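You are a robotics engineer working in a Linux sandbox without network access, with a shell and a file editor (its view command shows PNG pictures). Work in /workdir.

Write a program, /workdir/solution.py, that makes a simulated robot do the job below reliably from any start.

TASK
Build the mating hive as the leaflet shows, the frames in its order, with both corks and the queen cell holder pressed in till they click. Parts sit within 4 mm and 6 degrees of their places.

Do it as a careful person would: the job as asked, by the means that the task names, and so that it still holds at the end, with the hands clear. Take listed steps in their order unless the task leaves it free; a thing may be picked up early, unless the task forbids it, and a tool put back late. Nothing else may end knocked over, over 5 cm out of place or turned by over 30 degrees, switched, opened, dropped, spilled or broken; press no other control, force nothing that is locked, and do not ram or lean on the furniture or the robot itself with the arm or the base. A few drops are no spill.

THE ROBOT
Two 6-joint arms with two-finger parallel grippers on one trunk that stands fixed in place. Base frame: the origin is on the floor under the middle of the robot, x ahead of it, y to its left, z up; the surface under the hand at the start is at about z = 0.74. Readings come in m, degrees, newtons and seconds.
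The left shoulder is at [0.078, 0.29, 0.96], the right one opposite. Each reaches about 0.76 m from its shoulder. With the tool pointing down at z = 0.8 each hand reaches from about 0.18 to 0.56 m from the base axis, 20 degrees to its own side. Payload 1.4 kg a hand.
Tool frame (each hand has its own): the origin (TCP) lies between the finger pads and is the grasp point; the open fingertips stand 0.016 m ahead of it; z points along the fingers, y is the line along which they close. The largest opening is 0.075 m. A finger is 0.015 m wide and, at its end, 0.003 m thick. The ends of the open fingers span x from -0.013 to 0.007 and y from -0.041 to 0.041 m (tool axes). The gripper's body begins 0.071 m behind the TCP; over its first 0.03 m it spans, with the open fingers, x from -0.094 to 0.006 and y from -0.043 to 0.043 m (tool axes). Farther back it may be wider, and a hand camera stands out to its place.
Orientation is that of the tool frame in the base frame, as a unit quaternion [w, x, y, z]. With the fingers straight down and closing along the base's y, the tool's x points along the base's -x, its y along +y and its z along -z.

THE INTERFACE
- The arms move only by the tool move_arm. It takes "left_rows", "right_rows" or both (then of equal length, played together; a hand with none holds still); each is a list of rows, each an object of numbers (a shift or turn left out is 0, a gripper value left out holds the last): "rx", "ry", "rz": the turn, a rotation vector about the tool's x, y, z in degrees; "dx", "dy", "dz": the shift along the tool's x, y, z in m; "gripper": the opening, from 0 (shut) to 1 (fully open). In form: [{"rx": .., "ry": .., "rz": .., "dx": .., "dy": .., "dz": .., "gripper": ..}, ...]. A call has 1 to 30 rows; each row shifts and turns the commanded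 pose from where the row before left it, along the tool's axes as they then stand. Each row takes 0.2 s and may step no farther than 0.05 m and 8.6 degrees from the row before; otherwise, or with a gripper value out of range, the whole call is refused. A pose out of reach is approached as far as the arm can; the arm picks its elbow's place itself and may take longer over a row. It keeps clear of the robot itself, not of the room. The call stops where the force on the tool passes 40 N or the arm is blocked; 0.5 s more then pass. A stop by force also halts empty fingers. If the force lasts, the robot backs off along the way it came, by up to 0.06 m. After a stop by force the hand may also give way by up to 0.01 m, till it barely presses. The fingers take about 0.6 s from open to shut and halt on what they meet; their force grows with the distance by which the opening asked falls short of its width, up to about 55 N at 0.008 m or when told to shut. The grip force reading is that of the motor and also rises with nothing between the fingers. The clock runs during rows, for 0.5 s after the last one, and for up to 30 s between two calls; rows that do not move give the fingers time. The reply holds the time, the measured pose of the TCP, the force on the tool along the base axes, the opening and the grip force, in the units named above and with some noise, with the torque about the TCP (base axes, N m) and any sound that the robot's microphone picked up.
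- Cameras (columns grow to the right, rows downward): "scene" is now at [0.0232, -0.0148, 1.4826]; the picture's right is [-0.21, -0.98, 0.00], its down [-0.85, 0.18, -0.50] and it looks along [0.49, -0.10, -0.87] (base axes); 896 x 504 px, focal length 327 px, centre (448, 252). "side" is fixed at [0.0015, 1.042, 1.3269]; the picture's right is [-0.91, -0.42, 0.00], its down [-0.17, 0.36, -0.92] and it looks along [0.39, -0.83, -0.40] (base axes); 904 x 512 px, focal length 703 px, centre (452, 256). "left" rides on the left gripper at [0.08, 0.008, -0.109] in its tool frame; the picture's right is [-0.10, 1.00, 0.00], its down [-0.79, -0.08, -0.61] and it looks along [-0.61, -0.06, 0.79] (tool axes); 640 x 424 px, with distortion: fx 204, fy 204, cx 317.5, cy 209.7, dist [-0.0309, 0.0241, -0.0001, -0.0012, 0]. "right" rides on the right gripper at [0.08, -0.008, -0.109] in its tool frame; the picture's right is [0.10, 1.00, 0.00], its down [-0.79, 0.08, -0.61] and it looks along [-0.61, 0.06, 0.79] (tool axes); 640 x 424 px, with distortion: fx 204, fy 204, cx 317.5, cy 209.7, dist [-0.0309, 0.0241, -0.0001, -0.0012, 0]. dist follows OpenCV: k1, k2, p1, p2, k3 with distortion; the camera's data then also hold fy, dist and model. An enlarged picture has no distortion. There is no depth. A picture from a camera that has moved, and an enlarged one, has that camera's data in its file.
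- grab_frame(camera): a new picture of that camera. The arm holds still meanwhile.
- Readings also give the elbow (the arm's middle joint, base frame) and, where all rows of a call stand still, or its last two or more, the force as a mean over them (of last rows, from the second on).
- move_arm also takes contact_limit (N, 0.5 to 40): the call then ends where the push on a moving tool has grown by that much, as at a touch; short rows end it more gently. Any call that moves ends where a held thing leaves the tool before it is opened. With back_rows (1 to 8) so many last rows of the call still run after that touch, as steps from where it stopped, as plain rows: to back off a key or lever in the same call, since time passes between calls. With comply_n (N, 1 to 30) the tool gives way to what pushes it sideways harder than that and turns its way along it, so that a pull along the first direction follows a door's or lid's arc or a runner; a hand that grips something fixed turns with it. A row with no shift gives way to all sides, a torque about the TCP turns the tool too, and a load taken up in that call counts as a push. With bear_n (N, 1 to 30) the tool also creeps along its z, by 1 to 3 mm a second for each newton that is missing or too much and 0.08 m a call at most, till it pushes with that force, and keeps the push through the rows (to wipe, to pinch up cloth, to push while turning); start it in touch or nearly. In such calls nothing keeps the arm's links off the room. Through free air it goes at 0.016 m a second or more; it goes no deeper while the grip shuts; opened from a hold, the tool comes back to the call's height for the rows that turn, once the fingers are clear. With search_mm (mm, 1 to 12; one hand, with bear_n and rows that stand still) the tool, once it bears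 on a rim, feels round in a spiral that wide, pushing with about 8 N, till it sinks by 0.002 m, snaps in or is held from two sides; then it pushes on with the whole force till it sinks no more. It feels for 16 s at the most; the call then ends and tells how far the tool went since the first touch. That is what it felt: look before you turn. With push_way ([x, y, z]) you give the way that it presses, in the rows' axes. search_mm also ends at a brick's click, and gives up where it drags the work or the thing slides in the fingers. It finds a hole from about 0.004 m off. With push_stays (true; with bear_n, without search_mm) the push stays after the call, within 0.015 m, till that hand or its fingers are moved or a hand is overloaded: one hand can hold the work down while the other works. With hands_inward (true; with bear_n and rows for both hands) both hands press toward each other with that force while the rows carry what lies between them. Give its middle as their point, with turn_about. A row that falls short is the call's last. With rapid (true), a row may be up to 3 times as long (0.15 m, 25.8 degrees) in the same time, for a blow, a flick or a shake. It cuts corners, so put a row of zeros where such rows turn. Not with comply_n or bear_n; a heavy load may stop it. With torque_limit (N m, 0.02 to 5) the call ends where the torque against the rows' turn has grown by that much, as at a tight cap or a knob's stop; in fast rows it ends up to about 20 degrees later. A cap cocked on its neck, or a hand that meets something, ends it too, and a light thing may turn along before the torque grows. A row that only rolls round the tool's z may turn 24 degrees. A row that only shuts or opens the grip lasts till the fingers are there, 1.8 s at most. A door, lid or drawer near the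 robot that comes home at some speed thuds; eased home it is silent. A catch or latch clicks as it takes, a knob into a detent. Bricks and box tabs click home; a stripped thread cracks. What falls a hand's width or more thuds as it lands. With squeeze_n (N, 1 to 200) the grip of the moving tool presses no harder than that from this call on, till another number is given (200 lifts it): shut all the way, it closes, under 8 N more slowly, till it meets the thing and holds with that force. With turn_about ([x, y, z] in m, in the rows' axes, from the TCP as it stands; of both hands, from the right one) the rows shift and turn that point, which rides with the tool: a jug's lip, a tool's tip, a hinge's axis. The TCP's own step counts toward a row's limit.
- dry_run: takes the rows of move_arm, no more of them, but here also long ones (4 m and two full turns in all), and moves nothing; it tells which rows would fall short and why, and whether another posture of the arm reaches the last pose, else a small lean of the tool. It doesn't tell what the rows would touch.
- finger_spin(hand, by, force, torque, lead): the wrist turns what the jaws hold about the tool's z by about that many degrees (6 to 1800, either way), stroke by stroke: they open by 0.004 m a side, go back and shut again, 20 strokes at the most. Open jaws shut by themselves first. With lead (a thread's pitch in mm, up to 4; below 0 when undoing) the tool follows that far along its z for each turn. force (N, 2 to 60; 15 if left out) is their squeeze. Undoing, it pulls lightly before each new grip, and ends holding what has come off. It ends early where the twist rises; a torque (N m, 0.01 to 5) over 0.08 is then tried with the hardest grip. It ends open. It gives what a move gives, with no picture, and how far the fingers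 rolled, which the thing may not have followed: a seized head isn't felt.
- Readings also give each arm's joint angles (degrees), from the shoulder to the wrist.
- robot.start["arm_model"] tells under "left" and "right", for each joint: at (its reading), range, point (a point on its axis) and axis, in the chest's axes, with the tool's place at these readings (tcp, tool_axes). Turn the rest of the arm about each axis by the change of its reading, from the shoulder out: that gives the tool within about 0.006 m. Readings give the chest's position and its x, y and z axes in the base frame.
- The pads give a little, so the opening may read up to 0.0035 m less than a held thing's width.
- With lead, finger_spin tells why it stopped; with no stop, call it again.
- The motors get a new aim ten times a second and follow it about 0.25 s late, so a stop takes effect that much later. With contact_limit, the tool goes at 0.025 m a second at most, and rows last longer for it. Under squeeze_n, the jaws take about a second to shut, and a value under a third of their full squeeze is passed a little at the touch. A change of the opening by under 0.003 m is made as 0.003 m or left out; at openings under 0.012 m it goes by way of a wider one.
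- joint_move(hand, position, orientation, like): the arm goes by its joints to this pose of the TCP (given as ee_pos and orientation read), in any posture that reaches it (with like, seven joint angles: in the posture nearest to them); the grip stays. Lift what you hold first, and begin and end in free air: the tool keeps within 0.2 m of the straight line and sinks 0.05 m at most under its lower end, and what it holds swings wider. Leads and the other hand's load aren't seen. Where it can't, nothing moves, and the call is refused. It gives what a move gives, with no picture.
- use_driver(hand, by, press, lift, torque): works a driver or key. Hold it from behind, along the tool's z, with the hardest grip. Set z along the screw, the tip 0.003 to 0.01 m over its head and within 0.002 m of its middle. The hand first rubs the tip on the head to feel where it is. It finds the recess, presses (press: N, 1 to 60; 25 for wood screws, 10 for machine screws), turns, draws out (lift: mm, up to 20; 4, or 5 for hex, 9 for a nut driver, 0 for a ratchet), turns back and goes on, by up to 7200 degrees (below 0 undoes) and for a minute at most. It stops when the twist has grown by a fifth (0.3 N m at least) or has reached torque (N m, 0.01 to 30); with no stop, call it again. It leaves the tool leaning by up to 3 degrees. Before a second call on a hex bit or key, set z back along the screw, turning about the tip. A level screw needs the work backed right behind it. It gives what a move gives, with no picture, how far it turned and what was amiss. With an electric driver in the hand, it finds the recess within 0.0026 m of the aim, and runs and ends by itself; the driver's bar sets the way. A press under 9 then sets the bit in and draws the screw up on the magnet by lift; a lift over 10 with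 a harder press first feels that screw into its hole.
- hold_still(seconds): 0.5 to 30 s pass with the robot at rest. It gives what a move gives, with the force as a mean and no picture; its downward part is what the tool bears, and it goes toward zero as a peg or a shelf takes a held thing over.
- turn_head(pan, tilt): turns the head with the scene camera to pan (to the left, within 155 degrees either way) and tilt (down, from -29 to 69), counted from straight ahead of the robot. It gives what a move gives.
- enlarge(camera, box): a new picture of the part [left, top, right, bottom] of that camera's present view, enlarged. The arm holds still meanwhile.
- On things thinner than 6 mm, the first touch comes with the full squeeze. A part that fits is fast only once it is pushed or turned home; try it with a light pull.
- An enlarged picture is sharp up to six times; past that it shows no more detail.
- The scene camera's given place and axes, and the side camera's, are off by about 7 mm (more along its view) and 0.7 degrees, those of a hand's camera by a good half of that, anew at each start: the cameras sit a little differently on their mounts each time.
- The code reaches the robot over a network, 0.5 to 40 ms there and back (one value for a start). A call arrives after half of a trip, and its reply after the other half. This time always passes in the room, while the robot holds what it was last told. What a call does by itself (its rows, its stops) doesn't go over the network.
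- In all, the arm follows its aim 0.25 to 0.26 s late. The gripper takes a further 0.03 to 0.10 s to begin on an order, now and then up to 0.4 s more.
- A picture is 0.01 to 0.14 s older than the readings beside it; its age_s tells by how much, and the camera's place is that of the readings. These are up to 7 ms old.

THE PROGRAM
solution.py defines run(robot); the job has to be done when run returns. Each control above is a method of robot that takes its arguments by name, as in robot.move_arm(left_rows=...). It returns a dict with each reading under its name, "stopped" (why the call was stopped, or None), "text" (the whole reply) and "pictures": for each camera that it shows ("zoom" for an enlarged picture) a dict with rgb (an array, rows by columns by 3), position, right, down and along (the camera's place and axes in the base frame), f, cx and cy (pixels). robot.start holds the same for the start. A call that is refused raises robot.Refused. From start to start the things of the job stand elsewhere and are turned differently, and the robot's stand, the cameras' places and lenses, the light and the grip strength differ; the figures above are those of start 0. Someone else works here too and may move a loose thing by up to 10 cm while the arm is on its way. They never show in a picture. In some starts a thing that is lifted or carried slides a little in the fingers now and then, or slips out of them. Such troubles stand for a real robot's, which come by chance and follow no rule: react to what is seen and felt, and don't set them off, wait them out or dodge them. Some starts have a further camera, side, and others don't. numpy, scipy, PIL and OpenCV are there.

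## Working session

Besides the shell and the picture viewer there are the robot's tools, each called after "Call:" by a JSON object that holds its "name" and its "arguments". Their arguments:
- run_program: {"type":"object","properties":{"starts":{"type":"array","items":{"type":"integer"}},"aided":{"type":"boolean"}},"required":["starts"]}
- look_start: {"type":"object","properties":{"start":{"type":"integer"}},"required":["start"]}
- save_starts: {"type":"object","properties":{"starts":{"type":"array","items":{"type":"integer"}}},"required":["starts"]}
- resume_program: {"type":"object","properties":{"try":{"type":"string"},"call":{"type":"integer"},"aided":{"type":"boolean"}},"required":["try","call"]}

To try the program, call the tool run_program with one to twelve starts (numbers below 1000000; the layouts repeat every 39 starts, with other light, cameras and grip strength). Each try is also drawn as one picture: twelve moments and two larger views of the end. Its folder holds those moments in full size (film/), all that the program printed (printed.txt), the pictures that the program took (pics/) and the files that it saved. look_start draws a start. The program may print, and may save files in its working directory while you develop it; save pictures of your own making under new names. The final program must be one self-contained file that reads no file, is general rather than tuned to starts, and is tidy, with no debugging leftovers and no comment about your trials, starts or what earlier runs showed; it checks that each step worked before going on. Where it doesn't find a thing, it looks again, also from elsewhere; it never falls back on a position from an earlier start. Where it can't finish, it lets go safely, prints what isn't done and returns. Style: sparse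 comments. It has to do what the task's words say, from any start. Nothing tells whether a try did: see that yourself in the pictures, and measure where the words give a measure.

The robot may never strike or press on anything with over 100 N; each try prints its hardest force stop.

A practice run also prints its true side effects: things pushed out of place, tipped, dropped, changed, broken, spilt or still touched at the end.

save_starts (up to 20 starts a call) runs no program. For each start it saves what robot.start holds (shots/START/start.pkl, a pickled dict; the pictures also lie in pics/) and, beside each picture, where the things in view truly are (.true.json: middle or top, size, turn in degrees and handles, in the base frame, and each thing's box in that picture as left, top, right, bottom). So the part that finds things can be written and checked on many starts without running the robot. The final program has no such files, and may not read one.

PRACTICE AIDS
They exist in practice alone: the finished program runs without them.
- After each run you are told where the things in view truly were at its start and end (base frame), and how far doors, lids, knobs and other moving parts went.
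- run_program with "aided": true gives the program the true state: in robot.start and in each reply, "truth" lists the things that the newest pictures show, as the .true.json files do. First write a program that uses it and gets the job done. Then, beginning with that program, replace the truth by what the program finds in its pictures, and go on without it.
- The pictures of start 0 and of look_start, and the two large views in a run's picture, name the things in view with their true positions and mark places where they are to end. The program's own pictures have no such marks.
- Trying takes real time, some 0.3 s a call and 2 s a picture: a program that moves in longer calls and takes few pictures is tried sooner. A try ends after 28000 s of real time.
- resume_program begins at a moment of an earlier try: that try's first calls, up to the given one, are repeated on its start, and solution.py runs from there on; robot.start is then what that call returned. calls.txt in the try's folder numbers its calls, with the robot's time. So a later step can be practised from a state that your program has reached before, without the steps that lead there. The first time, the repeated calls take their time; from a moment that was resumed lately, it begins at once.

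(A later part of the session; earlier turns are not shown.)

```bash
cd /workdir; cat src/j_job.py
```

```text
# ---------------------------------------------------------------- moving and looking

class Hands:
    """The two arms in the world of things."""

    def __init__(self, robot):
        self.robot, self.world, self.tried = robot, World(), collections.Counter()
        self.attempt, self.head, self.homes, self.stale = None, None, {}, False
        self.arms = [Arm(robot, hand) for hand in HANDS]
        self.arms[0].other, self.arms[1].other = self.arms[::-1]

    def room(self, but=()):
        return self.world.room([arm.load for arm in self.arms] + list(but))

    def go(self, arm, q, shake=0.0):
        other = arm.other
        nodes = route(arm, self.room(), arm.q, q, arm.width, arm.carried(), balls(other, other.q, other.width, other.carried()))
        arm.follow(nodes[1:], shake)

    def reach(self, arm, T, shake=0.0):
        q, spare = arm.solve(T)
        if spare[0] < -4:
            raise Snag('out of reach of the %s arm' % arm.hand)
        self.go(arm, q[0], shake)

    def park(self, arm):
        if arm.load is None and np.abs(arm.q - PARKED).max() > 5:
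            self.go(arm, PARKED)

    def overview(self, pan=-8, tilt=57):
        for arm in self.arms:
            self.park(arm)
        self.robot.turn_head(pan=pan, tilt=tilt)
        view = mosaic([self.robot.enlarge(camera='scene', box=[left, top, left + 304, top + 171])['pictures']['zoom']
                       for top in (84, 249) for left in (0, 296, 592)])
        view.T, self.head = view.told @ self.world.level, view.told
        return view

    def review(self):
        self.world.review(self.overview())
        self.stale = False

    def oversee(self, arm):
        """Sets the hive right against a load that hides it from the hand, by a look from the head."""
        world, hive, part = self.world, self.world['hive'], arm.load
        view = enlarged(self.robot, 'scene', self.head, np.vstack([hive.corners, part.corners]))
        view.T = view.told @ world.level
        for k in (1, 3):
            load, *kin = seen = [Thing(t.name, t.shape, t.T) for t in [part] + world.family(hive)]
            unknowns = [Unknown(kin, hive.centre, leeway((3, 3, 0), (0, 0, 1))),
                        Unknown([load], load.centre, leeway((4 * k, 4 * k, 0.7), (0.15, 0.15, 1.2 * k)))]
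            shares = fit([view], seen, gripper(arm.T, arm.width), unknowns, 700, tries=3)
            if shares.pop(load)[0] > 0.55 and merit_of(shares) > 0.45:
                return world.move(hive, upright(part.T @ inv(load.T) @ kin[0].T, hive.T[2, 3]))

    def vantage(self, arm, part, T):
        """A pose well clear of everything, from which the hand sees a part that it is to grip at T."""
        back, up = np.array(list(itertools.product((45, 60, 80, 105), (0, 20, 45, 75, 110)))).T
        Ts = np.array([shifted(T @ at(0, 0, -b), Z * u * MM) for b, u in zip(back, up)])
        q, spare = arm.solve(Ts)
        room, other = self.room(), arm.other
        near = apart(*balls(arm, q, arm.width), *balls(other, other.q, other.width, other.carried()))
        cost = (np.hypot(back, up) + 100 * ~self.room([part]).shows(eyes_of(Ts), T[:3, 3]) + 80 * ~room.clear(arm, q, arm.width, 3)
                + 200 * ~room.clear(arm, q, arm.width, 2) + 80 * (near < 0.02) + 20 * (7 - spare).clip(0) + 1000 * (spare < 1))
        return Ts[cost.argmin()] if cost.min() < 500 else T @ at(0, 0, -STAND_OFF)

    @staticmethod
    def focus(arm, part, T):
        corners = np.vstack([part.corners, carry(T, part.shape.corners)])
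        tips = carry(arm.T, np.array([(0, 40, 16), (0, -40, 16), (20, 0, 50)]) * MM)
        return np.vstack([corners[(corners - arm.T[:3, 3]) @ arm.T[:3, 0] > -0.04], tips])

    def look(self, arm, pts, target=None, ways=None):
        """Looks at some points and corrects the arms, the load and the things. Returns how well each thing fits."""
        view, world, other = arm.picture(pts), self.world, arm.other
        own, others = arm.body(), other.body()
        fixed = [t for t in world.known([arm.load, other.load]) if t.name != 'leaflet']
        near = [t for t in fixed if np.linalg.norm(t.centre - pts.mean(0)) < t.shape.radius + 0.5 * np.linalg.norm(np.ptp(pts, axis=0)) + 0.2]
        scene = Scene(view, near + own + others + [world['leaflet'], world.platform])
        before = [(t, t.T) for t in fixed + own + others]
        eye, surprise = scene.seek(near, [view] + own, arm.T[:3, 3], arm.ways(arm.q), 200)
        unknowns = [eye] + [Unknown(world.family(b), b.centre, slack(b) / 2) for b in near if b.base is None and b is not target]
        if target is not None and target is other.load:
            unknowns.append(scene.seek([target], others, other.T[:3, 3], np.hstack([other.ways(other.q), leeway(3, 1)]))[0])
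        elif target is not None:
            for u in unknowns:
                u.leave(target)
            ways = slack(target) if ways is None else ways
            kin = [t for t in world.family(target) if t not in own] if target.base is None else [target]
            scene.seek(kin, kin, target.centre, ways)
            unknowns.append(Unknown(kin, target.centre, ways / 2))
        shares = scene.match(near + [target] * (target is not None and target not in near), unknowns, wide=False)

        # A big correction that rests on one thing alone rather tells that this thing has been moved.
        support = [sum(share * n for t, (share, n) in shares.items() if (t.base or t) is base) for base in near]
        if gap(arm.T, own[2].T)[0] > 0.013 and surprise ** 2 * eye.x @ eye.x > 25 and max(support) > 0.8 * sum(support):
            shares, surprise, self.stale = {t: (0, n) for t, (_, n) in shares.items()}, 1.4, True
        if merit_of(shares) < 0.25 and shares.get(target, [0])[0] < 0.4:
            view.T, eye.doubt = arm.T @ arm.eye, eye.ways @ eye.ways.T
            for thing, T in before:
                thing.T = T
        arm.doubt = arm.doubt * surprise ** 2
        if arm.load is not None and arm.load.sure:
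            shares.update(self.find_load(arm, scene, own[2].T))
        if target is not None and target is other.load:
            other.learn(other.q, others[2].T, unknowns[-1].doubt)
        arm.learn(arm.q, own[2].T, eye.doubt)
        arm.update()
        other.update()
        return shares

    @staticmethod
    def find_load(arm, scene, tool):
        """Finds how the load sits in the fingers, and searches more widely if it seems to have slid or swung."""
        part = arm.load
        G = squared(part.name, arm.G, arm.hold)

        def fitted(slip):
            part.T = tool @ slip @ inv(G)
            ways = leeway((1.5, 0.4, 1.5), (0.7, 3, 0.7), tool) if part.name in PRESSED else leeway((3, 0.4, 3), (0.7, 4, 0.7), tool)
            ways = np.hstack([ways, leeway(0, (0, 0, 3 * (part.name in ROUND)), part.T)])
            shares = scene.match([part], [scene.seek([part], [part], tool[:3, 3], ways, 700)[0]], 700, False)
            return merit_of(shares), part.T, shares

        best = fitted(np.eye(4))
        if part.name not in PRESSED and (best[0] < 0.45 or gap(inv(best[1]) @ tool, G)[0] > 2.5 * MM):
            slips = [at(x * s, 0, z * s) for x, z in ((5, 0), (0, 5)) for s in BOTH]
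            slips += [at(0, 0, 8) @ turn(Y, a * s) @ at(0, 0, -8) for a in (15, 30, 45, 60) for s in BOTH if best[0] < 0.45]
            rival = max(map(fitted, slips), key=lambda r: r[0])
            best = rival if rival[0] > max(best[0] + 0.02, 0.5) else best
        part.T, arm.G = best[1], inv(best[1]) @ tool
        return best[2]

    def calibrate(self, arm):
        self.park(arm.other)
        x, side = self.world['hive'].T[0, 3], SIDE[arm.hand]
        down = turn(Y, 180)
        arm.grip(0.075)
        for k, T in enumerate((pose((0.5 * x + 0.09, 0.2 * side, 1.0), down),
                               pose((x - 0.12, -0.08 + 0.2 * side, 0.98), turn(Z, -45 * side) @ turn(Y, -15) @ down),
                               pose((x - 0.1, -0.08 + 0.16 * side, 0.97), turn(Z, 10 * side) @ turn(Y, -25) @ down))):
            self.reach(arm, T)
            if k == 0:
                arm.find_fingers()
            self.look(arm, carry(arm.T, [(0.08, 0.3, 0.2), (0.08, -0.3, 0.2), (0, 0, 0.016)]))


# ---------------------------------------------------------------- taking and setting

# The crown board goes down between the posts one corner after the other: height over the posts, roll, pitch and offsets.
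CORNER_BY_CORNER = ((4, 0, 0, 0, 0), (10, 4.9, 2, 3, 3), (2.75, 4.9, 2, 3, 3), (2.75, 4.9, 2, 3, -3), (-0.75, 0, 2, 3, -2.5),
                    (-0.75, 0, 2, -3.5, 3), (-3.75, 4.9, 1.45, -3, 2.5), (-3.75, 4.9, 1.45, -3, -3), (-8.5, 0, 0.8, -2, -2), (-12, 0, 0, 0, 0))

# The other way round in which a part looks much the same from afar.
TWINS = {'cork': at(0, 0, 20.8) @ turn(X, 180), 'vent wall': turn(Z, 180), 'entrance wall': turn(Z, 180)}


class Handler(Hands):
    def see_part(self, arm, part, least, first=False):
        """Corrects a part's pose by sight. Boards are seen edge-on from close by, so only the first look tells how they are turned."""
        ways = slack(part)
        if not first and part.name in BOARDS:
            ways = ways[:, ~ways[3:].any(0)]
        share, n = self.look(arm, self.focus(arm, part, part.T), part, ways)[part]
        if first and part.name in TWINS and part.base is None and part is not arm.other.load:
            twin = Thing(part.name, part.shape, part.T @ TWINS[part.name])
            hiders = self.world.known([part]) + arm.body()
            other, m = fit([arm.view], [twin], hiders, [Unknown([twin], twin.centre, ways)], tries=2)[twin]
            if (other - 0.5) * m > (share - 0.5) * n + 10 * part.T[2, 2] and abs(part.T[2, 2]) > 0.95:
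                part.T, share, n = twin.T, other, m
        if share < least and n >= 20 or not part.sure and share < 0.55:
            part.sure = part is arm.other.load
            raise Snag('the %s is not where it was' % part.name)
        part.sure = True

    def sight(self, arm, part, hold):
        """Brings the open hand near a part and looks. Tells whether the part lies as it was thought to."""
        before, arm.opening, self.attempt = part.T, hold.opening, (arm, part.name, hold.G)
        arm.grip(hold.opening)
        self.reach(arm, self.vantage(arm, part, part.T @ hold.A))
        plain = part.name in ('roof', 'crown board') and len(arm.mishaps[part.name]) < 2
        self.see_part(arm, part, 0.65 if plain else 0.45, True)
        shift, angle = gap(before @ hold.G, part.T @ hold.G)
        return shift < 6 * MM and angle < 6

    def close_on(self, arm, part, hold):
        """Brings the open fingers round a part by sight and shuts them. Returns the tool's pose in the part's frame."""
        def wanted(back=0):
            return part.T @ hold.A @ at(0, 0, -back)

        self.reach(arm, wanted(STAND_OFF), 0.5)
        self.see_part(arm, part, 0.3)
        room = min((hold.opening - hold.width) / 2, 7 * MM)
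        if abs((inv(wanted()) @ arm.T)[1, 3]) > 0.4 * room or room < 4 * MM:
            arm.glide(wanted(0.8 * STAND_OFF), shake=0.5)
            self.see_part(arm, part, 0.3)
        for _ in range(3):
            arm.glide(wanted())
            self.see_part(arm, part, 0.2)
            if gap(arm.T, wanted())[0] < 2.5 * MM or arm.force[2] > 20:
                break
        if gap(arm.T, wanted())[0] > 6 * MM:
            raise Snag('the fingers do not get round the %s' % part.name)
        G = inv(part.T) @ arm.T
        arm.grip(*np.arange(hold.opening - 8 * MM, hold.width + 6 * MM, -8 * MM), hold.width + 2 * MM, hold.width - 3 * MM, 0, 0)
        return G

    def take(self, arm, part, hold):
        G = hold.G @ inv(hold.A) @ self.close_on(arm, part, hold)
        if not -5 * MM < arm.width - hold.width < 4 * MM:
            raise Snag('the fingers missed the %s' % part.name)
        arm.load, arm.G, arm.hold, arm.clicked, arm.bias = part, squared(part.name, G, hold), hold, False, 0.0

    def see_load(self, arm, T=None, target=None, ways=None):
        """Checks by sight that the load is still held as planned. Tells whether the thing that it is to go to is in its place."""
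        part = arm.load
        shares = self.look(arm, self.focus(arm, part, part.T if T is None else T), target, ways)
        share, n = shares[part]
        if share < 0.25 and n >= 30 and arm.width < arm.hold.width - 2 * MM:
            arm.lost = True
            raise Snag('the %s is not in the hand' % part.name)
        shift, angle = gap(arm.G, arm.hold.G)
        if shift > 7 * MM or angle > 8 and part.name not in ROUND:
            arm.hold = Holds(squared(part.name, arm.G, arm.hold), arm.hold.width, arm.hold.opening, 0)
            raise Snag('the %s has slid in the fingers' % part.name)
        kin = {t: shares[t] for t in self.world.family(target) if t in shares} if target else {}
        return sum(n for _, n in kin.values()) < 40 or merit_of(kin) > 0.3

    def pick(self, arm, part, hold):
        way = way_out(part)
        self.take(arm, part, hold)
        arm.source, part.base = (part.base, part.T), None
        arm.glide(shifted(arm.T, way[-1]))
        self.see_load(arm)

    def let_go(self, arm):
        hold = arm.hold
        arm.glide(arm.T)
        arm.load, arm.opening = None, hold.opening
        arm.grip(hold.width + 2 * MM, hold.opening)
        arm.back_off()

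    def hand_over(self, arm, plan):
        part, taker = arm.load, plan.taker
        self.reach(arm, plan.S @ arm.G)
        self.see_load(arm)
        self.sight(taker, part, plan.take)
        self.take(taker, part, plan.take)
        taker.source = arm.source
        self.let_go(arm)
        self.park(arm)
        self.see_load(taker)

    def lower(self, arm, S):
        part = arm.load
        arm.glide(shifted(S, 0.006 * Z) @ arm.G)
        arm.glide(shifted(S, -0.004 * Z) @ arm.G, 0.002)
        self.let_go(arm)
        part.T, part.sure = S, False

    def set_down(self, arm, S):
        part = arm.load
        self.reach(arm, shifted(S, 0.03 * Z) @ arm.G)
        self.see_load(arm, S)
        self.lower(arm, S)
        part.sure = self.look(arm, self.focus(arm, part, S), part)[part][0] > 0.55

    def insert(self, arm, parent, local, seat):
        """Brings the load over its place, feels it into its guides and lowers it to local, from where it settles on its seat."""
        part = arm.load
        name, gate = part.name, GATE.get(part.name, DEPTH[part.name])
        lean, sink = 1.2 * ('slide' in name), 11 if name == 'roof' else 8 if name in PRESSED else 6

        def place(height=0.0, x=0.0, y=0.0):
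            return parent.T @ local @ at(x + arm.bias, y, height)

        def see():
            if not self.see_load(arm, place(), parent):
                raise Snag('the hive is not where it was')
            if name == 'roof' and np.abs(part.off(place())).max() < 70:
                self.oversee(arm)

        def above():
            heights = part.off(place())[:, 2]
            return heights.mean() - 0.4 if name in PRESSED else heights.max()

        def follow(path):
            arm.play(list(arm.solve(np.array(path) @ arm.G)[0]))

        def wiggle(heights, size, lean):
            twist = np.degrees((size - 2) * MM / max(part.shape.radius, 0.06))
            path = [place(h, size * np.sin(k * 0.41), lean + size * np.sin(k * np.pi / 3)) @ turn(Z, twist * np.sin(k * 0.7))
                    for k, h in enumerate(heights)]
            follow(path + [place(heights[-1], 0, lean)])

        def tilt_in(s):
            stops = [place(gate + h, s * x, s * y) @ turn(X, s * roll) @ turn(Y, -s * pitch) for h, roll, pitch, x, y in CORNER_BY_CORNER]
            follow([blend(a, b, k / 4) for a, b in zip(stops, stops[1:]) for k in (1, 2, 3, 4)])

        # The feeder is thick and goes down next to the posts, so it keeps away from them at first.
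        clear = 4 * np.sign(inv(local)[1, 3]) if name == 'feeder' else 0
        hovers = [place(DEPTH[name] + h, 0, clear - 8 * lean) @ arm.G for h in (25, 17, 10)]
        hover = next((T for T in hovers if arm.solve(T)[1][0] > 7), hovers[-1])
        for T in [shifted(hover, (-0.13, 0, 0.01))] * (name == 'roof') + [hover]:
            self.reach(arm, T, 0.4)
            see()
        arm.source = self.world['hive'], place()
        if gate < DEPTH[name]:
            arm.glide(place(DEPTH[name] + 6, 0, clear) @ arm.G)
        if clear:
            arm.glide(place(gate + 16, 0, clear) @ arm.G)
        for attempt in range(6 if name in BOARDS else 4):
            for _ in range(3):
                arm.glide(place(gate + 4, 0, -2 * lean) @ arm.G, shake=0.5)
                see()
                if above() > gate + 16:
                    raise Snag('the %s is caught on its way in' % name)
                if np.abs(part.off(place(gate + 4, 0, -2 * lean))[:, :2]).max() < 2:
                    break
            if name == 'crown board' and attempt % 2 == 0:
                tilt_in((1 - attempt) * -np.sign(arm.G[0, 3]))
            else:
                wiggle(np.maximum(gate + 3 - np.arange(22 + 6 * min(attempt, 2)), gate - sink), 2.0 + 0.9 * min(attempt, 3), lean)
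            see()
            if above() < gate - 2 or arm.clicked and name in PRESSED:
                break

            # A board that has landed on one end is too far out on that side.
            drop = -(inv(place()) @ part.T)[2, 0] * 2 * part.shape.high[0] / MM
            if name in BOARDS and abs(drop) > 1.5:
                arm.bias = np.clip(arm.bias + np.sign(drop) * (3 if attempt < 3 else 2), -8, 8)
        else:
            raise Snag('the %s does not go in' % name)
        for attempt in range(8 * (name not in PRESSED)):
            goal = max(above() - 25, -4)
            arm.glide(place(goal) @ arm.G, 0.005)
            if above() < 2.5:
                break
            if goal < 0 or above() > goal + 6:
                see()
                if above() < 2.5 + attempt * (goal < 0):
                    break
                wiggle([max(above() - 6, -4)] * 15, 2, 0)
        self.let_go(arm)
        part.T = parent.T @ seat @ inv(place()) @ part.T
        self.confirm(arm, part, lambda: parent.T @ seat)

    def press(self, part, place):
        """Presses on a part that sits in its hole with the shut fingertips, till it clicks."""
        planner = Planner(self.arms, self.room([part]), part.name, [place], [0.03 * Z], None)
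        plan = cheapest(planner.direct(arm, pushes(part.name)) for arm in self.arms)
        if not np.isfinite(plan.cost):
            raise Snag('no way to press the %s' % part.name)
        arm = plan.chain
        self.park(arm.other)
        self.reach(arm, shifted(place, 0.035 * Z) @ plan.hold.G)
        arm.grip(0)
        arm.clicked, arm.opening = False, 0
        for height in (0.015, 0.006):
            self.see_part(arm, part, 0.2)
            arm.glide(pose(part.T[:3, 3] + height * Z, place) @ plan.hold.G, shake=0.5)
        arm.bear(30)
        arm.glide(shifted(arm.T, 0.03 * Z))
        self.see_part(arm, part, 0.2)
        self.tried[part] += 1
        part.home = arm.clicked or self.tried[part] > 1 and np.linalg.norm((part.T - place)[:3, 3]) < 2 * MM

    def confirm(self, arm, part, place):
        """Checks by sight that a part which was let go sits at its place."""
        doubt = 2 + np.abs(part.off(place())).max() / 3
        side, trust = (0.7, 0.85) if part.name in BOARDS else (doubt / 2, 0.6)
        part.T, part.base = blend(part.T, place(), trust), self.world['hive']
        share, n = self.look(arm, self.focus(arm, part, place()), part, leeway((side, side, doubt), (1, 1, 0.5)))[part]
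        if n >= 20 and (share < 0.3 or share > 0.55 and astray(part, place()) > 4):
            part.sure = share > 0.55
            raise Snag('the %s does not sit at its place' % part.name)
        if arm.clicked or part.name not in PRESSED:
            part.T, part.home = place(), True
```

```bash
cd /workdir; cat src/k_build.py
```

```text
# ---------------------------------------------------------------- getting at things

def beside(thing, part):
    return np.linalg.norm(carry(thing.T, outline(thing.name)) - part.centre, axis=1).min() < 0.1


class Fetcher(Handler):
    def planner(self, part, place, step=None):
        room = self.world.room([part], step) if step else self.room([part])
        return Planner(self.arms, room, part.name, landings(part.name, place), way_in(part.name), self.world.top())

    def outlook(self, spots, weight):
        """The arm and pose from which the hand's camera sees the most of some weighted spots, and those that it sees."""
        room, options = self.room(), []
        for arm in self.arms:
            aims = spots[RNG.choice(len(spots), 600, p=weight / weight.sum())]
            Ts = np.array([tool_pose(aim, RNG.normal(0, 0.35, 3) - Z, RNG.normal(0, 1, 3)) @ at(-50, 0, -RNG.uniform(90, 230)) for aim in aims])
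            q, spare = arm.solve(Ts)
            Ts, q = Ts[spare > 8], q[spare > 8]
            for T in Ts[room.clear(arm, q, arm.width, 3)][:80]:
                eye = eyes_of(T[None])[0]
                x, y, z = ((spots - eye) @ T[:3, :3]).T
                seen = (-0.5 * z < x) & (x < 0.2 * z) & (np.abs(y) < 0.6 * z) & (z < 0.42) & (eye[2] - spots[:, 2] > 0.7 * z)
                seen[seen] = room.shows(eye, spots[seen])
                options.append((weight @ seen, arm, T, seen))
        if not any(o[0] for o in options):
            raise Snag('no place to look from')
        return max(options, key=lambda o: o[0])[1:]

    def scan(self, names):
        """Looks from close by for parts that are missing or doubtful. A doubtful find counts once a second look agrees with it."""
        world, hints = self.world, []
        spots, weight = world.nooks(np.array(self.robot.start['pictures']['scene']['position']))
        for _ in range(12):
            for thing in world.known():
                if thing.name in names and not thing.sure and thing.base is None and not any(np.linalg.norm(thing.centre - p) < 0.02 for p in hints):
                    weight += 50 * np.exp(-np.sum((spots - thing.centre)[:, :2] ** 2, 1) / 0.03 ** 2)
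                    world.things.remove(thing)
                    hints.append(thing.centre)
            if not set(names) & set(world.missing()):
                return
            arm, T, seen = self.outlook(spots, weight)
            self.park(arm.other)
            self.reach(arm, T)
            self.look(arm, np.vstack([spots[seen], spots[seen] + 0.03 * Z, arm.T[:3, 3]]))
            world.search(arm.view, arm.body(), fallen=True, least=0.65)
            weight[seen] *= 0.02

    def fetch(self, part, plan):
        """Takes a part in whatever way it can be had and sets it down where there is room."""
        arm = plan.chain
        G = self.close_on(arm, part, plan.hold)
        self.tried[part.name] += 1
        square = any(abs(arm.width / MM + 0.8 - width) < 1.5 for _, _, width, _, _ in SPOTS[part.name])
        if arm.width < 1.5 * MM or not square and self.tried[part.name] % 3:
            raise Snag('the fingers have no sound hold of the %s' % part.name)
        arm.load, arm.G, arm.hold = part, G, Holds(G, arm.width, max(plan.hold.opening, arm.width + 0.01), 0)
        arm.source, arm.clicked, part.sure = (None, part.T), False, False
        arm.glide(shifted(arm.T, 0.03 * Z))
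        self.reach(arm, shifted(plan.S, 0.03 * Z) @ G)
        self.look(arm, carry(arm.T, [(0.06, 0.12, 0.06), (0.06, -0.12, 0.06), (0, 0, 0)]))
        self.lower(arm, shifted(plan.S, 0.002 * Z))
        self.scan([part.name])

    def shove(self, thing, hardship, gain, site=None):
        """Drags or pushes a thing over the table, if that makes it less hard to deal with."""
        plan = Slider(self.arms, self.world, thing).best(hardship, gain, -0.03 * X if site is None else (site - thing.T)[:3, 3])
        if not np.isfinite(plan.cost):
            return False
        arm, hold, first = plan.chain, plan.hold, thing.T
        self.park(arm.other)
        if not self.sight(arm, thing, hold):
            return True
        if plan.kind == 'drag':
            self.close_on(arm, thing, hold)
            end = shifted(plan.end, 3 * MM * Z)
            arm.glide(shifted(arm.T, 3 * MM * Z))
            arm.glide(end, 0.005)
            arm.glide(shifted(end, ((end - arm.T)[:3, 3] * (0.8, 0.8, 0)).clip(-0.01, 0.01)), 0.004)
            arm.glide(shifted(arm.T, -2 * MM * Z))
            arm.grip(hold.width + 2 * MM, hold.opening)
        else:
            back = -0.01 * unit((plan.end - first @ hold.A)[:3, 3])
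            self.reach(arm, shifted(thing.T @ hold.A, back + 0.02 * Z))
            self.see_part(arm, thing, 0.3)
            arm.glide(shifted(thing.T @ hold.A, back))
            arm.glide(thing.T @ inv(first) @ plan.end, 0.004)
            arm.glide(shifted(arm.T, back + 0.01 * Z))
        self.world.move(thing, plan.S)
        arm.back_off()
        self.review()
        return True

    def set_aside(self, part, step):
        """Brings a loose part to a spot where it is easy to take, also at a later step. Tells whether there was a way."""
        place = self.world.place(dict(STEPS)[part.name])
        planner = self.planner(part, place)
        picks = planner.picks(part.T, [0.03 * Z], rough_grips(part.name) if part.name in SMALL else None)
        plan = planner.aside(picks, part.T, self.planner(part, place, step))
        if not np.isfinite(plan.cost):
            return False
        self.park(plan.chain.other)
        if self.sight(plan.chain, part, plan.hold):
            if part.name in SMALL:
                self.fetch(part, plan)
            else:
                self.pick(plan.chain, part, plan.hold)
                self.set_down(plan.chain, plan.S)
        return True

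    def blockers(self, part):
        """The loose parts without which a part would be much easier to take."""
        def least(*but):
            picks = Planner(self.arms, self.room([part, *but]), part.name, [], [], None).picks(part.T, [0.03 * Z])
            return min([h.cost[0] for h in picks.values() if len(h)] + [6])

        now = least()
        return [t for t in self.world.known([part, self.world['roof']])
                if now > 3 and t.name in DEPTH and t.base is None and beside(t, part) and least(t) < now - 2.5]

    def free(self, part, place, step=None):
        """Does something to make a part easier to take. Tells whether there was anything to do."""
        if any(self.set_aside(other, step and other.name) for other in self.blockers(part)):
            return True
        if part.name in SMALL and self.set_aside(part, step):
            return True
        planner = self.planner(part, place)
        hardship = functools.partial(planner.hardship, holds=planner.ends() if part.name == 'roof' else None)
        return part.base is None and (self.shove(part, hardship, 1) or step is None and self.make_room(part, place))

    def shift(self, thing, hardship, gain, site=None):
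        """Moves a thing so that it is less hard to deal with, but no farther from where it stood than is allowed, or than a site."""
        def bounded(S):
            return hardship(S) + [1000 * (shift > limit or angle > 20) for shift, angle in (gap(T, thing.stood) for T in S)]

        limit = 0.046 if site is None else max(0.046, gap(site, thing.stood)[0] + 0.005)
        return self.shove(thing, bounded, gain, site)

    def shift_to(self, thing, site):
        ends = 0.14 * np.outer(BOTH, Y if thing.name == 'rack' else X)
        return self.shift(thing, lambda S: np.linalg.norm(placed(S, ends) - carry(site, ends), axis=(1, 2)) / MM, 12, site)

    def make_room(self, part, place):
        """Moves a thing that stands too close to a part: a little, or else for a while."""
        world, options = self.world, []
        for thing, far in itertools.product(world.known([part]), (0.041, 0.07, 0.095)):
            if thing.name in (HANDLES if far < 0.05 else FITTINGS) and beside(thing, part):
                now = thing.T
                sites = np.array([shifted(thing.stood @ turn(Z, yaw), far * turn(Z, way)[:3, 0]) for way in range(0, 360, 30) for yaw in (-16, -8, 0, 8, 16)])
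                risk = Slider(self.arms, world, thing).risk(sites) + [gap(site, now)[1] / 10 for site in sites]
                for k in np.flatnonzero(risk < risk.min() + 9 + 100 * (far - 0.04)):
                    world.move(thing, sites[k])
                    ease = sum(np.exp(-h.cost / 3).sum() for h in self.planner(part, place).picks(part.T, [], rough_grips(part.name)).values())
                    options += [(risk[k] / 3 + 50 * far - np.log(ease), thing, sites[k])] if ease else []
                world.move(thing, now)
        self.homes = self.homes or {t: t.stood for t in world.known() if t.name in FITTINGS}
        return any(self.shift_to(thing, site) for _, thing, site in sorted(options, key=lambda o: o[0])[:4])

    def put_back(self):
        """Drags the things that had to make room back to where they stood."""
        for _ in range(3):
            for thing, home in self.homes.items():
                shift, angle = gap(thing.T, home)
                thing.stood = home
                if shift > 0.044 or angle > 24:
                    self.shift_to(thing, home)

    def easy(self, part, place):
        x, y, z = carry(inv(self.world['hive'].T) @ part.T, outline(part.name)).T / MM
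        if np.any((np.abs(x) < 152) & (np.abs(y) < 68) & (z > 20)):
            return False
        planner = self.planner(part, place, part.name)
        picks = planner.picks(part.T, way_out(part))
        return sum(np.sum(h.cost < 4) for h in picks.values()) > 3 and np.isfinite(planner.plan(picks).cost)

    def sort_out(self, up_to=1.0):
        """Moves the small parts that won't be easy to take when their turn comes. Returns those that stay hard."""
        stuck = []
        for name, local in {name: local for name, local in STEPS if name in SMALL}.items():
            place = self.world.place(local)
            for _ in range(4):
                hard = [t for t in self.world.known() if t.name == name and t.centre[0] < up_to and not self.easy(t, place)]
                self.tried['sort', name] += bool(hard)
                if self.tried['sort', name] > 7 or not any(self.free(part, place, name) for part in hard):
                    stuck += hard
                    break
        return stuck

    def prepare(self):
        """Sees to it that the parts and their places can be got at, before the walls stand in the way."""
        world, x = self.world, self.world['hive'].stood[0, 3]
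        self.scan(list(DEPTH))
        if x > 0.552 or any(t.centre[0] > x for t in self.sort_out()):
            world.site = shifted(world['hive'].stood, -0.042 * X)
            self.sort_out(x)
            for _ in range(4):
                if not self.shift_to(world['hive'], world.site):
                    break
            world.site = None
            self.sort_out()


# ---------------------------------------------------------------- the work

class Builder(Fetcher):
    def begin(self):
        world = self.world
        for arm in self.arms:
            arm.glide(shifted(arm.T, Z * max(0, 1.0 - arm.T[2, 3])))
        for pan, tilt in ((-8, 57), (-16, 53), (2, 53)):
            view = self.overview(pan, tilt)
            world.survey(view)
            if all(world[name] for name in ('hive', 'stand', 'rack', 'roof', 'crown board')):
                break
        if not world['hive']:
            raise Snag('the hive is not to be seen')
        world.search(view)
        for arm in self.arms:
            self.calibrate(arm)

    def advance(self, part, parent, local):
        """Brings a part to its place, or some way towards it."""
        planner, seen = self.planner(part, parent.T @ local), parent.T
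        arm = next((a for a in self.arms if a.load is part), None)
        there = part.base is self.world['hive'] and np.linalg.norm((part.T - parent.T @ local)[:2, 3]) < 4 * MM
        if there and part.name in PRESSED and part.T[2, 2] > 0.98:
            return self.press(part, parent.T @ local)
        plan = planner.plan(planner.picks(part.T, way_out(part)) if arm is None else {arm: arm.held()}, self.tried['detour', part])
        if arm is None and part.name not in SMALL and plan.cost > 14:
            plan = cheapest([plan, planner.plan(planner.picks(part.T, way_out(part), rough_grips(part.name)))])
        if arm is None and part.name == 'roof' and part.base is None and 14 < plan.cost < np.inf and self.tried[part] < 2:
            self.tried[part] += 1
            if self.free(part, parent.T @ local):
                return
        if not np.isfinite(plan.cost):
            if arm is not None:
                return self.put_aside(arm)
            if any(planner.ends().values()):
                done = self.free(part, parent.T @ local)
            else:
                done = self.shift(self.world['hive'], lambda S: planner.hardship(S @ inv(self.world['hive'].T) @ parent.T @ local), 1)
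            if not done:
                raise Snag('no way to get at the %s' % part.name)
            return
        if arm is None:
            arm = plan.chain
            self.park(arm.other)
            if not self.sight(arm, part, plan.hold):
                return
            part.home = there and any(astray(part, T) < 2.5 for T in alike(part.name, parent.T @ local))
            if part.home:
                return
            self.pick(arm, part, plan.hold)
        while plan.kind == 'hand over':
            self.hand_over(arm, plan)
            arm, plan = plan.taker, plan.then
        if plan.kind == 'place':
            end = inv(seen) @ plan.S
            self.insert(arm, parent, end, min(alike(part.name, local), key=lambda T: gap(T, end)[1]))
        else:
            self.tried['detour', part] += 1
            self.set_down(arm, plan.S)

    def put_aside(self, arm):
        part = arm.load
        planner = self.planner(part, part.T)
        poses = [group[0].T for group in rests(part.name, True)]
        for T in poses + [part.T] if part.sure else [part.T] + poses:
            plan = planner.aside({arm: arm.held()}, T, planner)
            if np.isfinite(plan.cost):
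                self.reach(arm, shifted(plan.S, 0.03 * Z) @ arm.G)
                return self.lower(arm, plan.S)
        raise Snag('no room to put the %s down' % part.name)

    def withdraw(self, arm):
        """Draws a hand, with what it holds, out from between the things."""
        part = arm.load
        if part is not None and (arm.lost or arm.width < arm.hold.width - 5 * MM):
            arm.load, part.sure, (part.base, part.T) = None, False, arm.source
        elif part is not None and part.name in PRESSED and arm.clicked:
            (part.base, part.T), part.home = arm.source, True
            return self.let_go(arm)
        if arm.load is None and np.abs(arm.q - PARKED).max() > 5:
            arm.grip(max(arm.width, arm.opening))
            arm.back_off()
        elif arm.load is not None:
            lifts = [shifted(arm.T, Z * h * MM) for h in range(0, 140, 10)]
            q, spare = arm.solve(lifts)
            done = self.room().clear(arm, q, arm.width, 1, arm.carried()) | (np.r_[spare[1:], -9] < 0)
            if done.argmax():
                arm.glide(lifts[done.argmax()], 0.005)

    def recover(self):
        """Clears the hands away and takes stock."""
        for arm in sorted(self.arms, key=lambda a: a.load is not None):
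            self.withdraw(arm)
            self.park(arm)
        holder = next((a for a in self.arms if a.load), None)
        if holder and not holder.load.sure:
            self.put_aside(holder)
        elif holder:
            if self.see_load(holder, None, self.world['hive']) and not self.stale:
                return
            self.go(holder, PARKED)
        self.review()

    def persist(self, action, *args):
        reason = None
        for _ in range(8):
            try:
                if reason:
                    self.recover()
                return action(*args)
            except (Snag, self.robot.Refused) as snag:
                reason = snag
                if self.attempt:
                    arm, name, G = self.attempt
                    arm.mishaps[name].append(G)
                self.attempt = None
        raise Snag(reason)

    def step(self, name, local):
        world, hive = self.world, self.world['hive']
        world.due = name, local
        parent, spot = world[PARENT.get(name, 'hive')], carry(hive.T @ local, 0 * Z)
        if parent is not hive:
            local = inv(dict(STEPS)[parent.name]) @ local
            if parent.name == 'crown board' and parent.T[:3, 0] @ hive.T[:3, 0] < 0:
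                local = turn(Z, 180) @ local
        for _ in range(12):
            if self.stale:
                self.recover()
            if not any(a.load for a in self.arms) and not any(t.name == name and not t.home and (t.sure or t.base) for t in world.known()):
                self.scan([name])
            parts = [a.load for a in self.arms if a.load] or [t for t in world.known() if t.name == name and not t.home]
            if not parts:
                raise Snag('the %s is not to be seen' % name)
            part = min(parts, key=lambda t: np.linalg.norm(t.centre - spot) + (t.base is not hive and not t.sure))
            self.advance(part, parent, local)
            if part.home:
                return
        raise Snag('the %s does not come within reach' % name)

    def finish(self):
        """Lets go of what is still held and takes the hands away."""
        for arm in sorted(self.arms, key=lambda a: a.load is not None):
            with contextlib.suppress(Snag, self.robot.Refused):
                if arm.load is not None:
                    self.withdraw(arm)
                if arm.load is not None:
                    self.put_aside(arm)
                self.park(arm)

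    def build(self):
        left = list(STEPS)
        try:
            self.begin()
            with contextlib.suppress(Snag):
                self.persist(self.prepare)
            while left:
                self.persist(self.step, *left[0])
                left.pop(0)
            self.persist(self.put_back)
        except (Snag, self.robot.Refused) as snag:
            print('Stopped: %s. Not in place: %s.' % (snag, ', '.join(name for name, _ in left) or 'a thing that had to make room'))
        self.finish()


def run(robot):
    Builder(robot).build()
```

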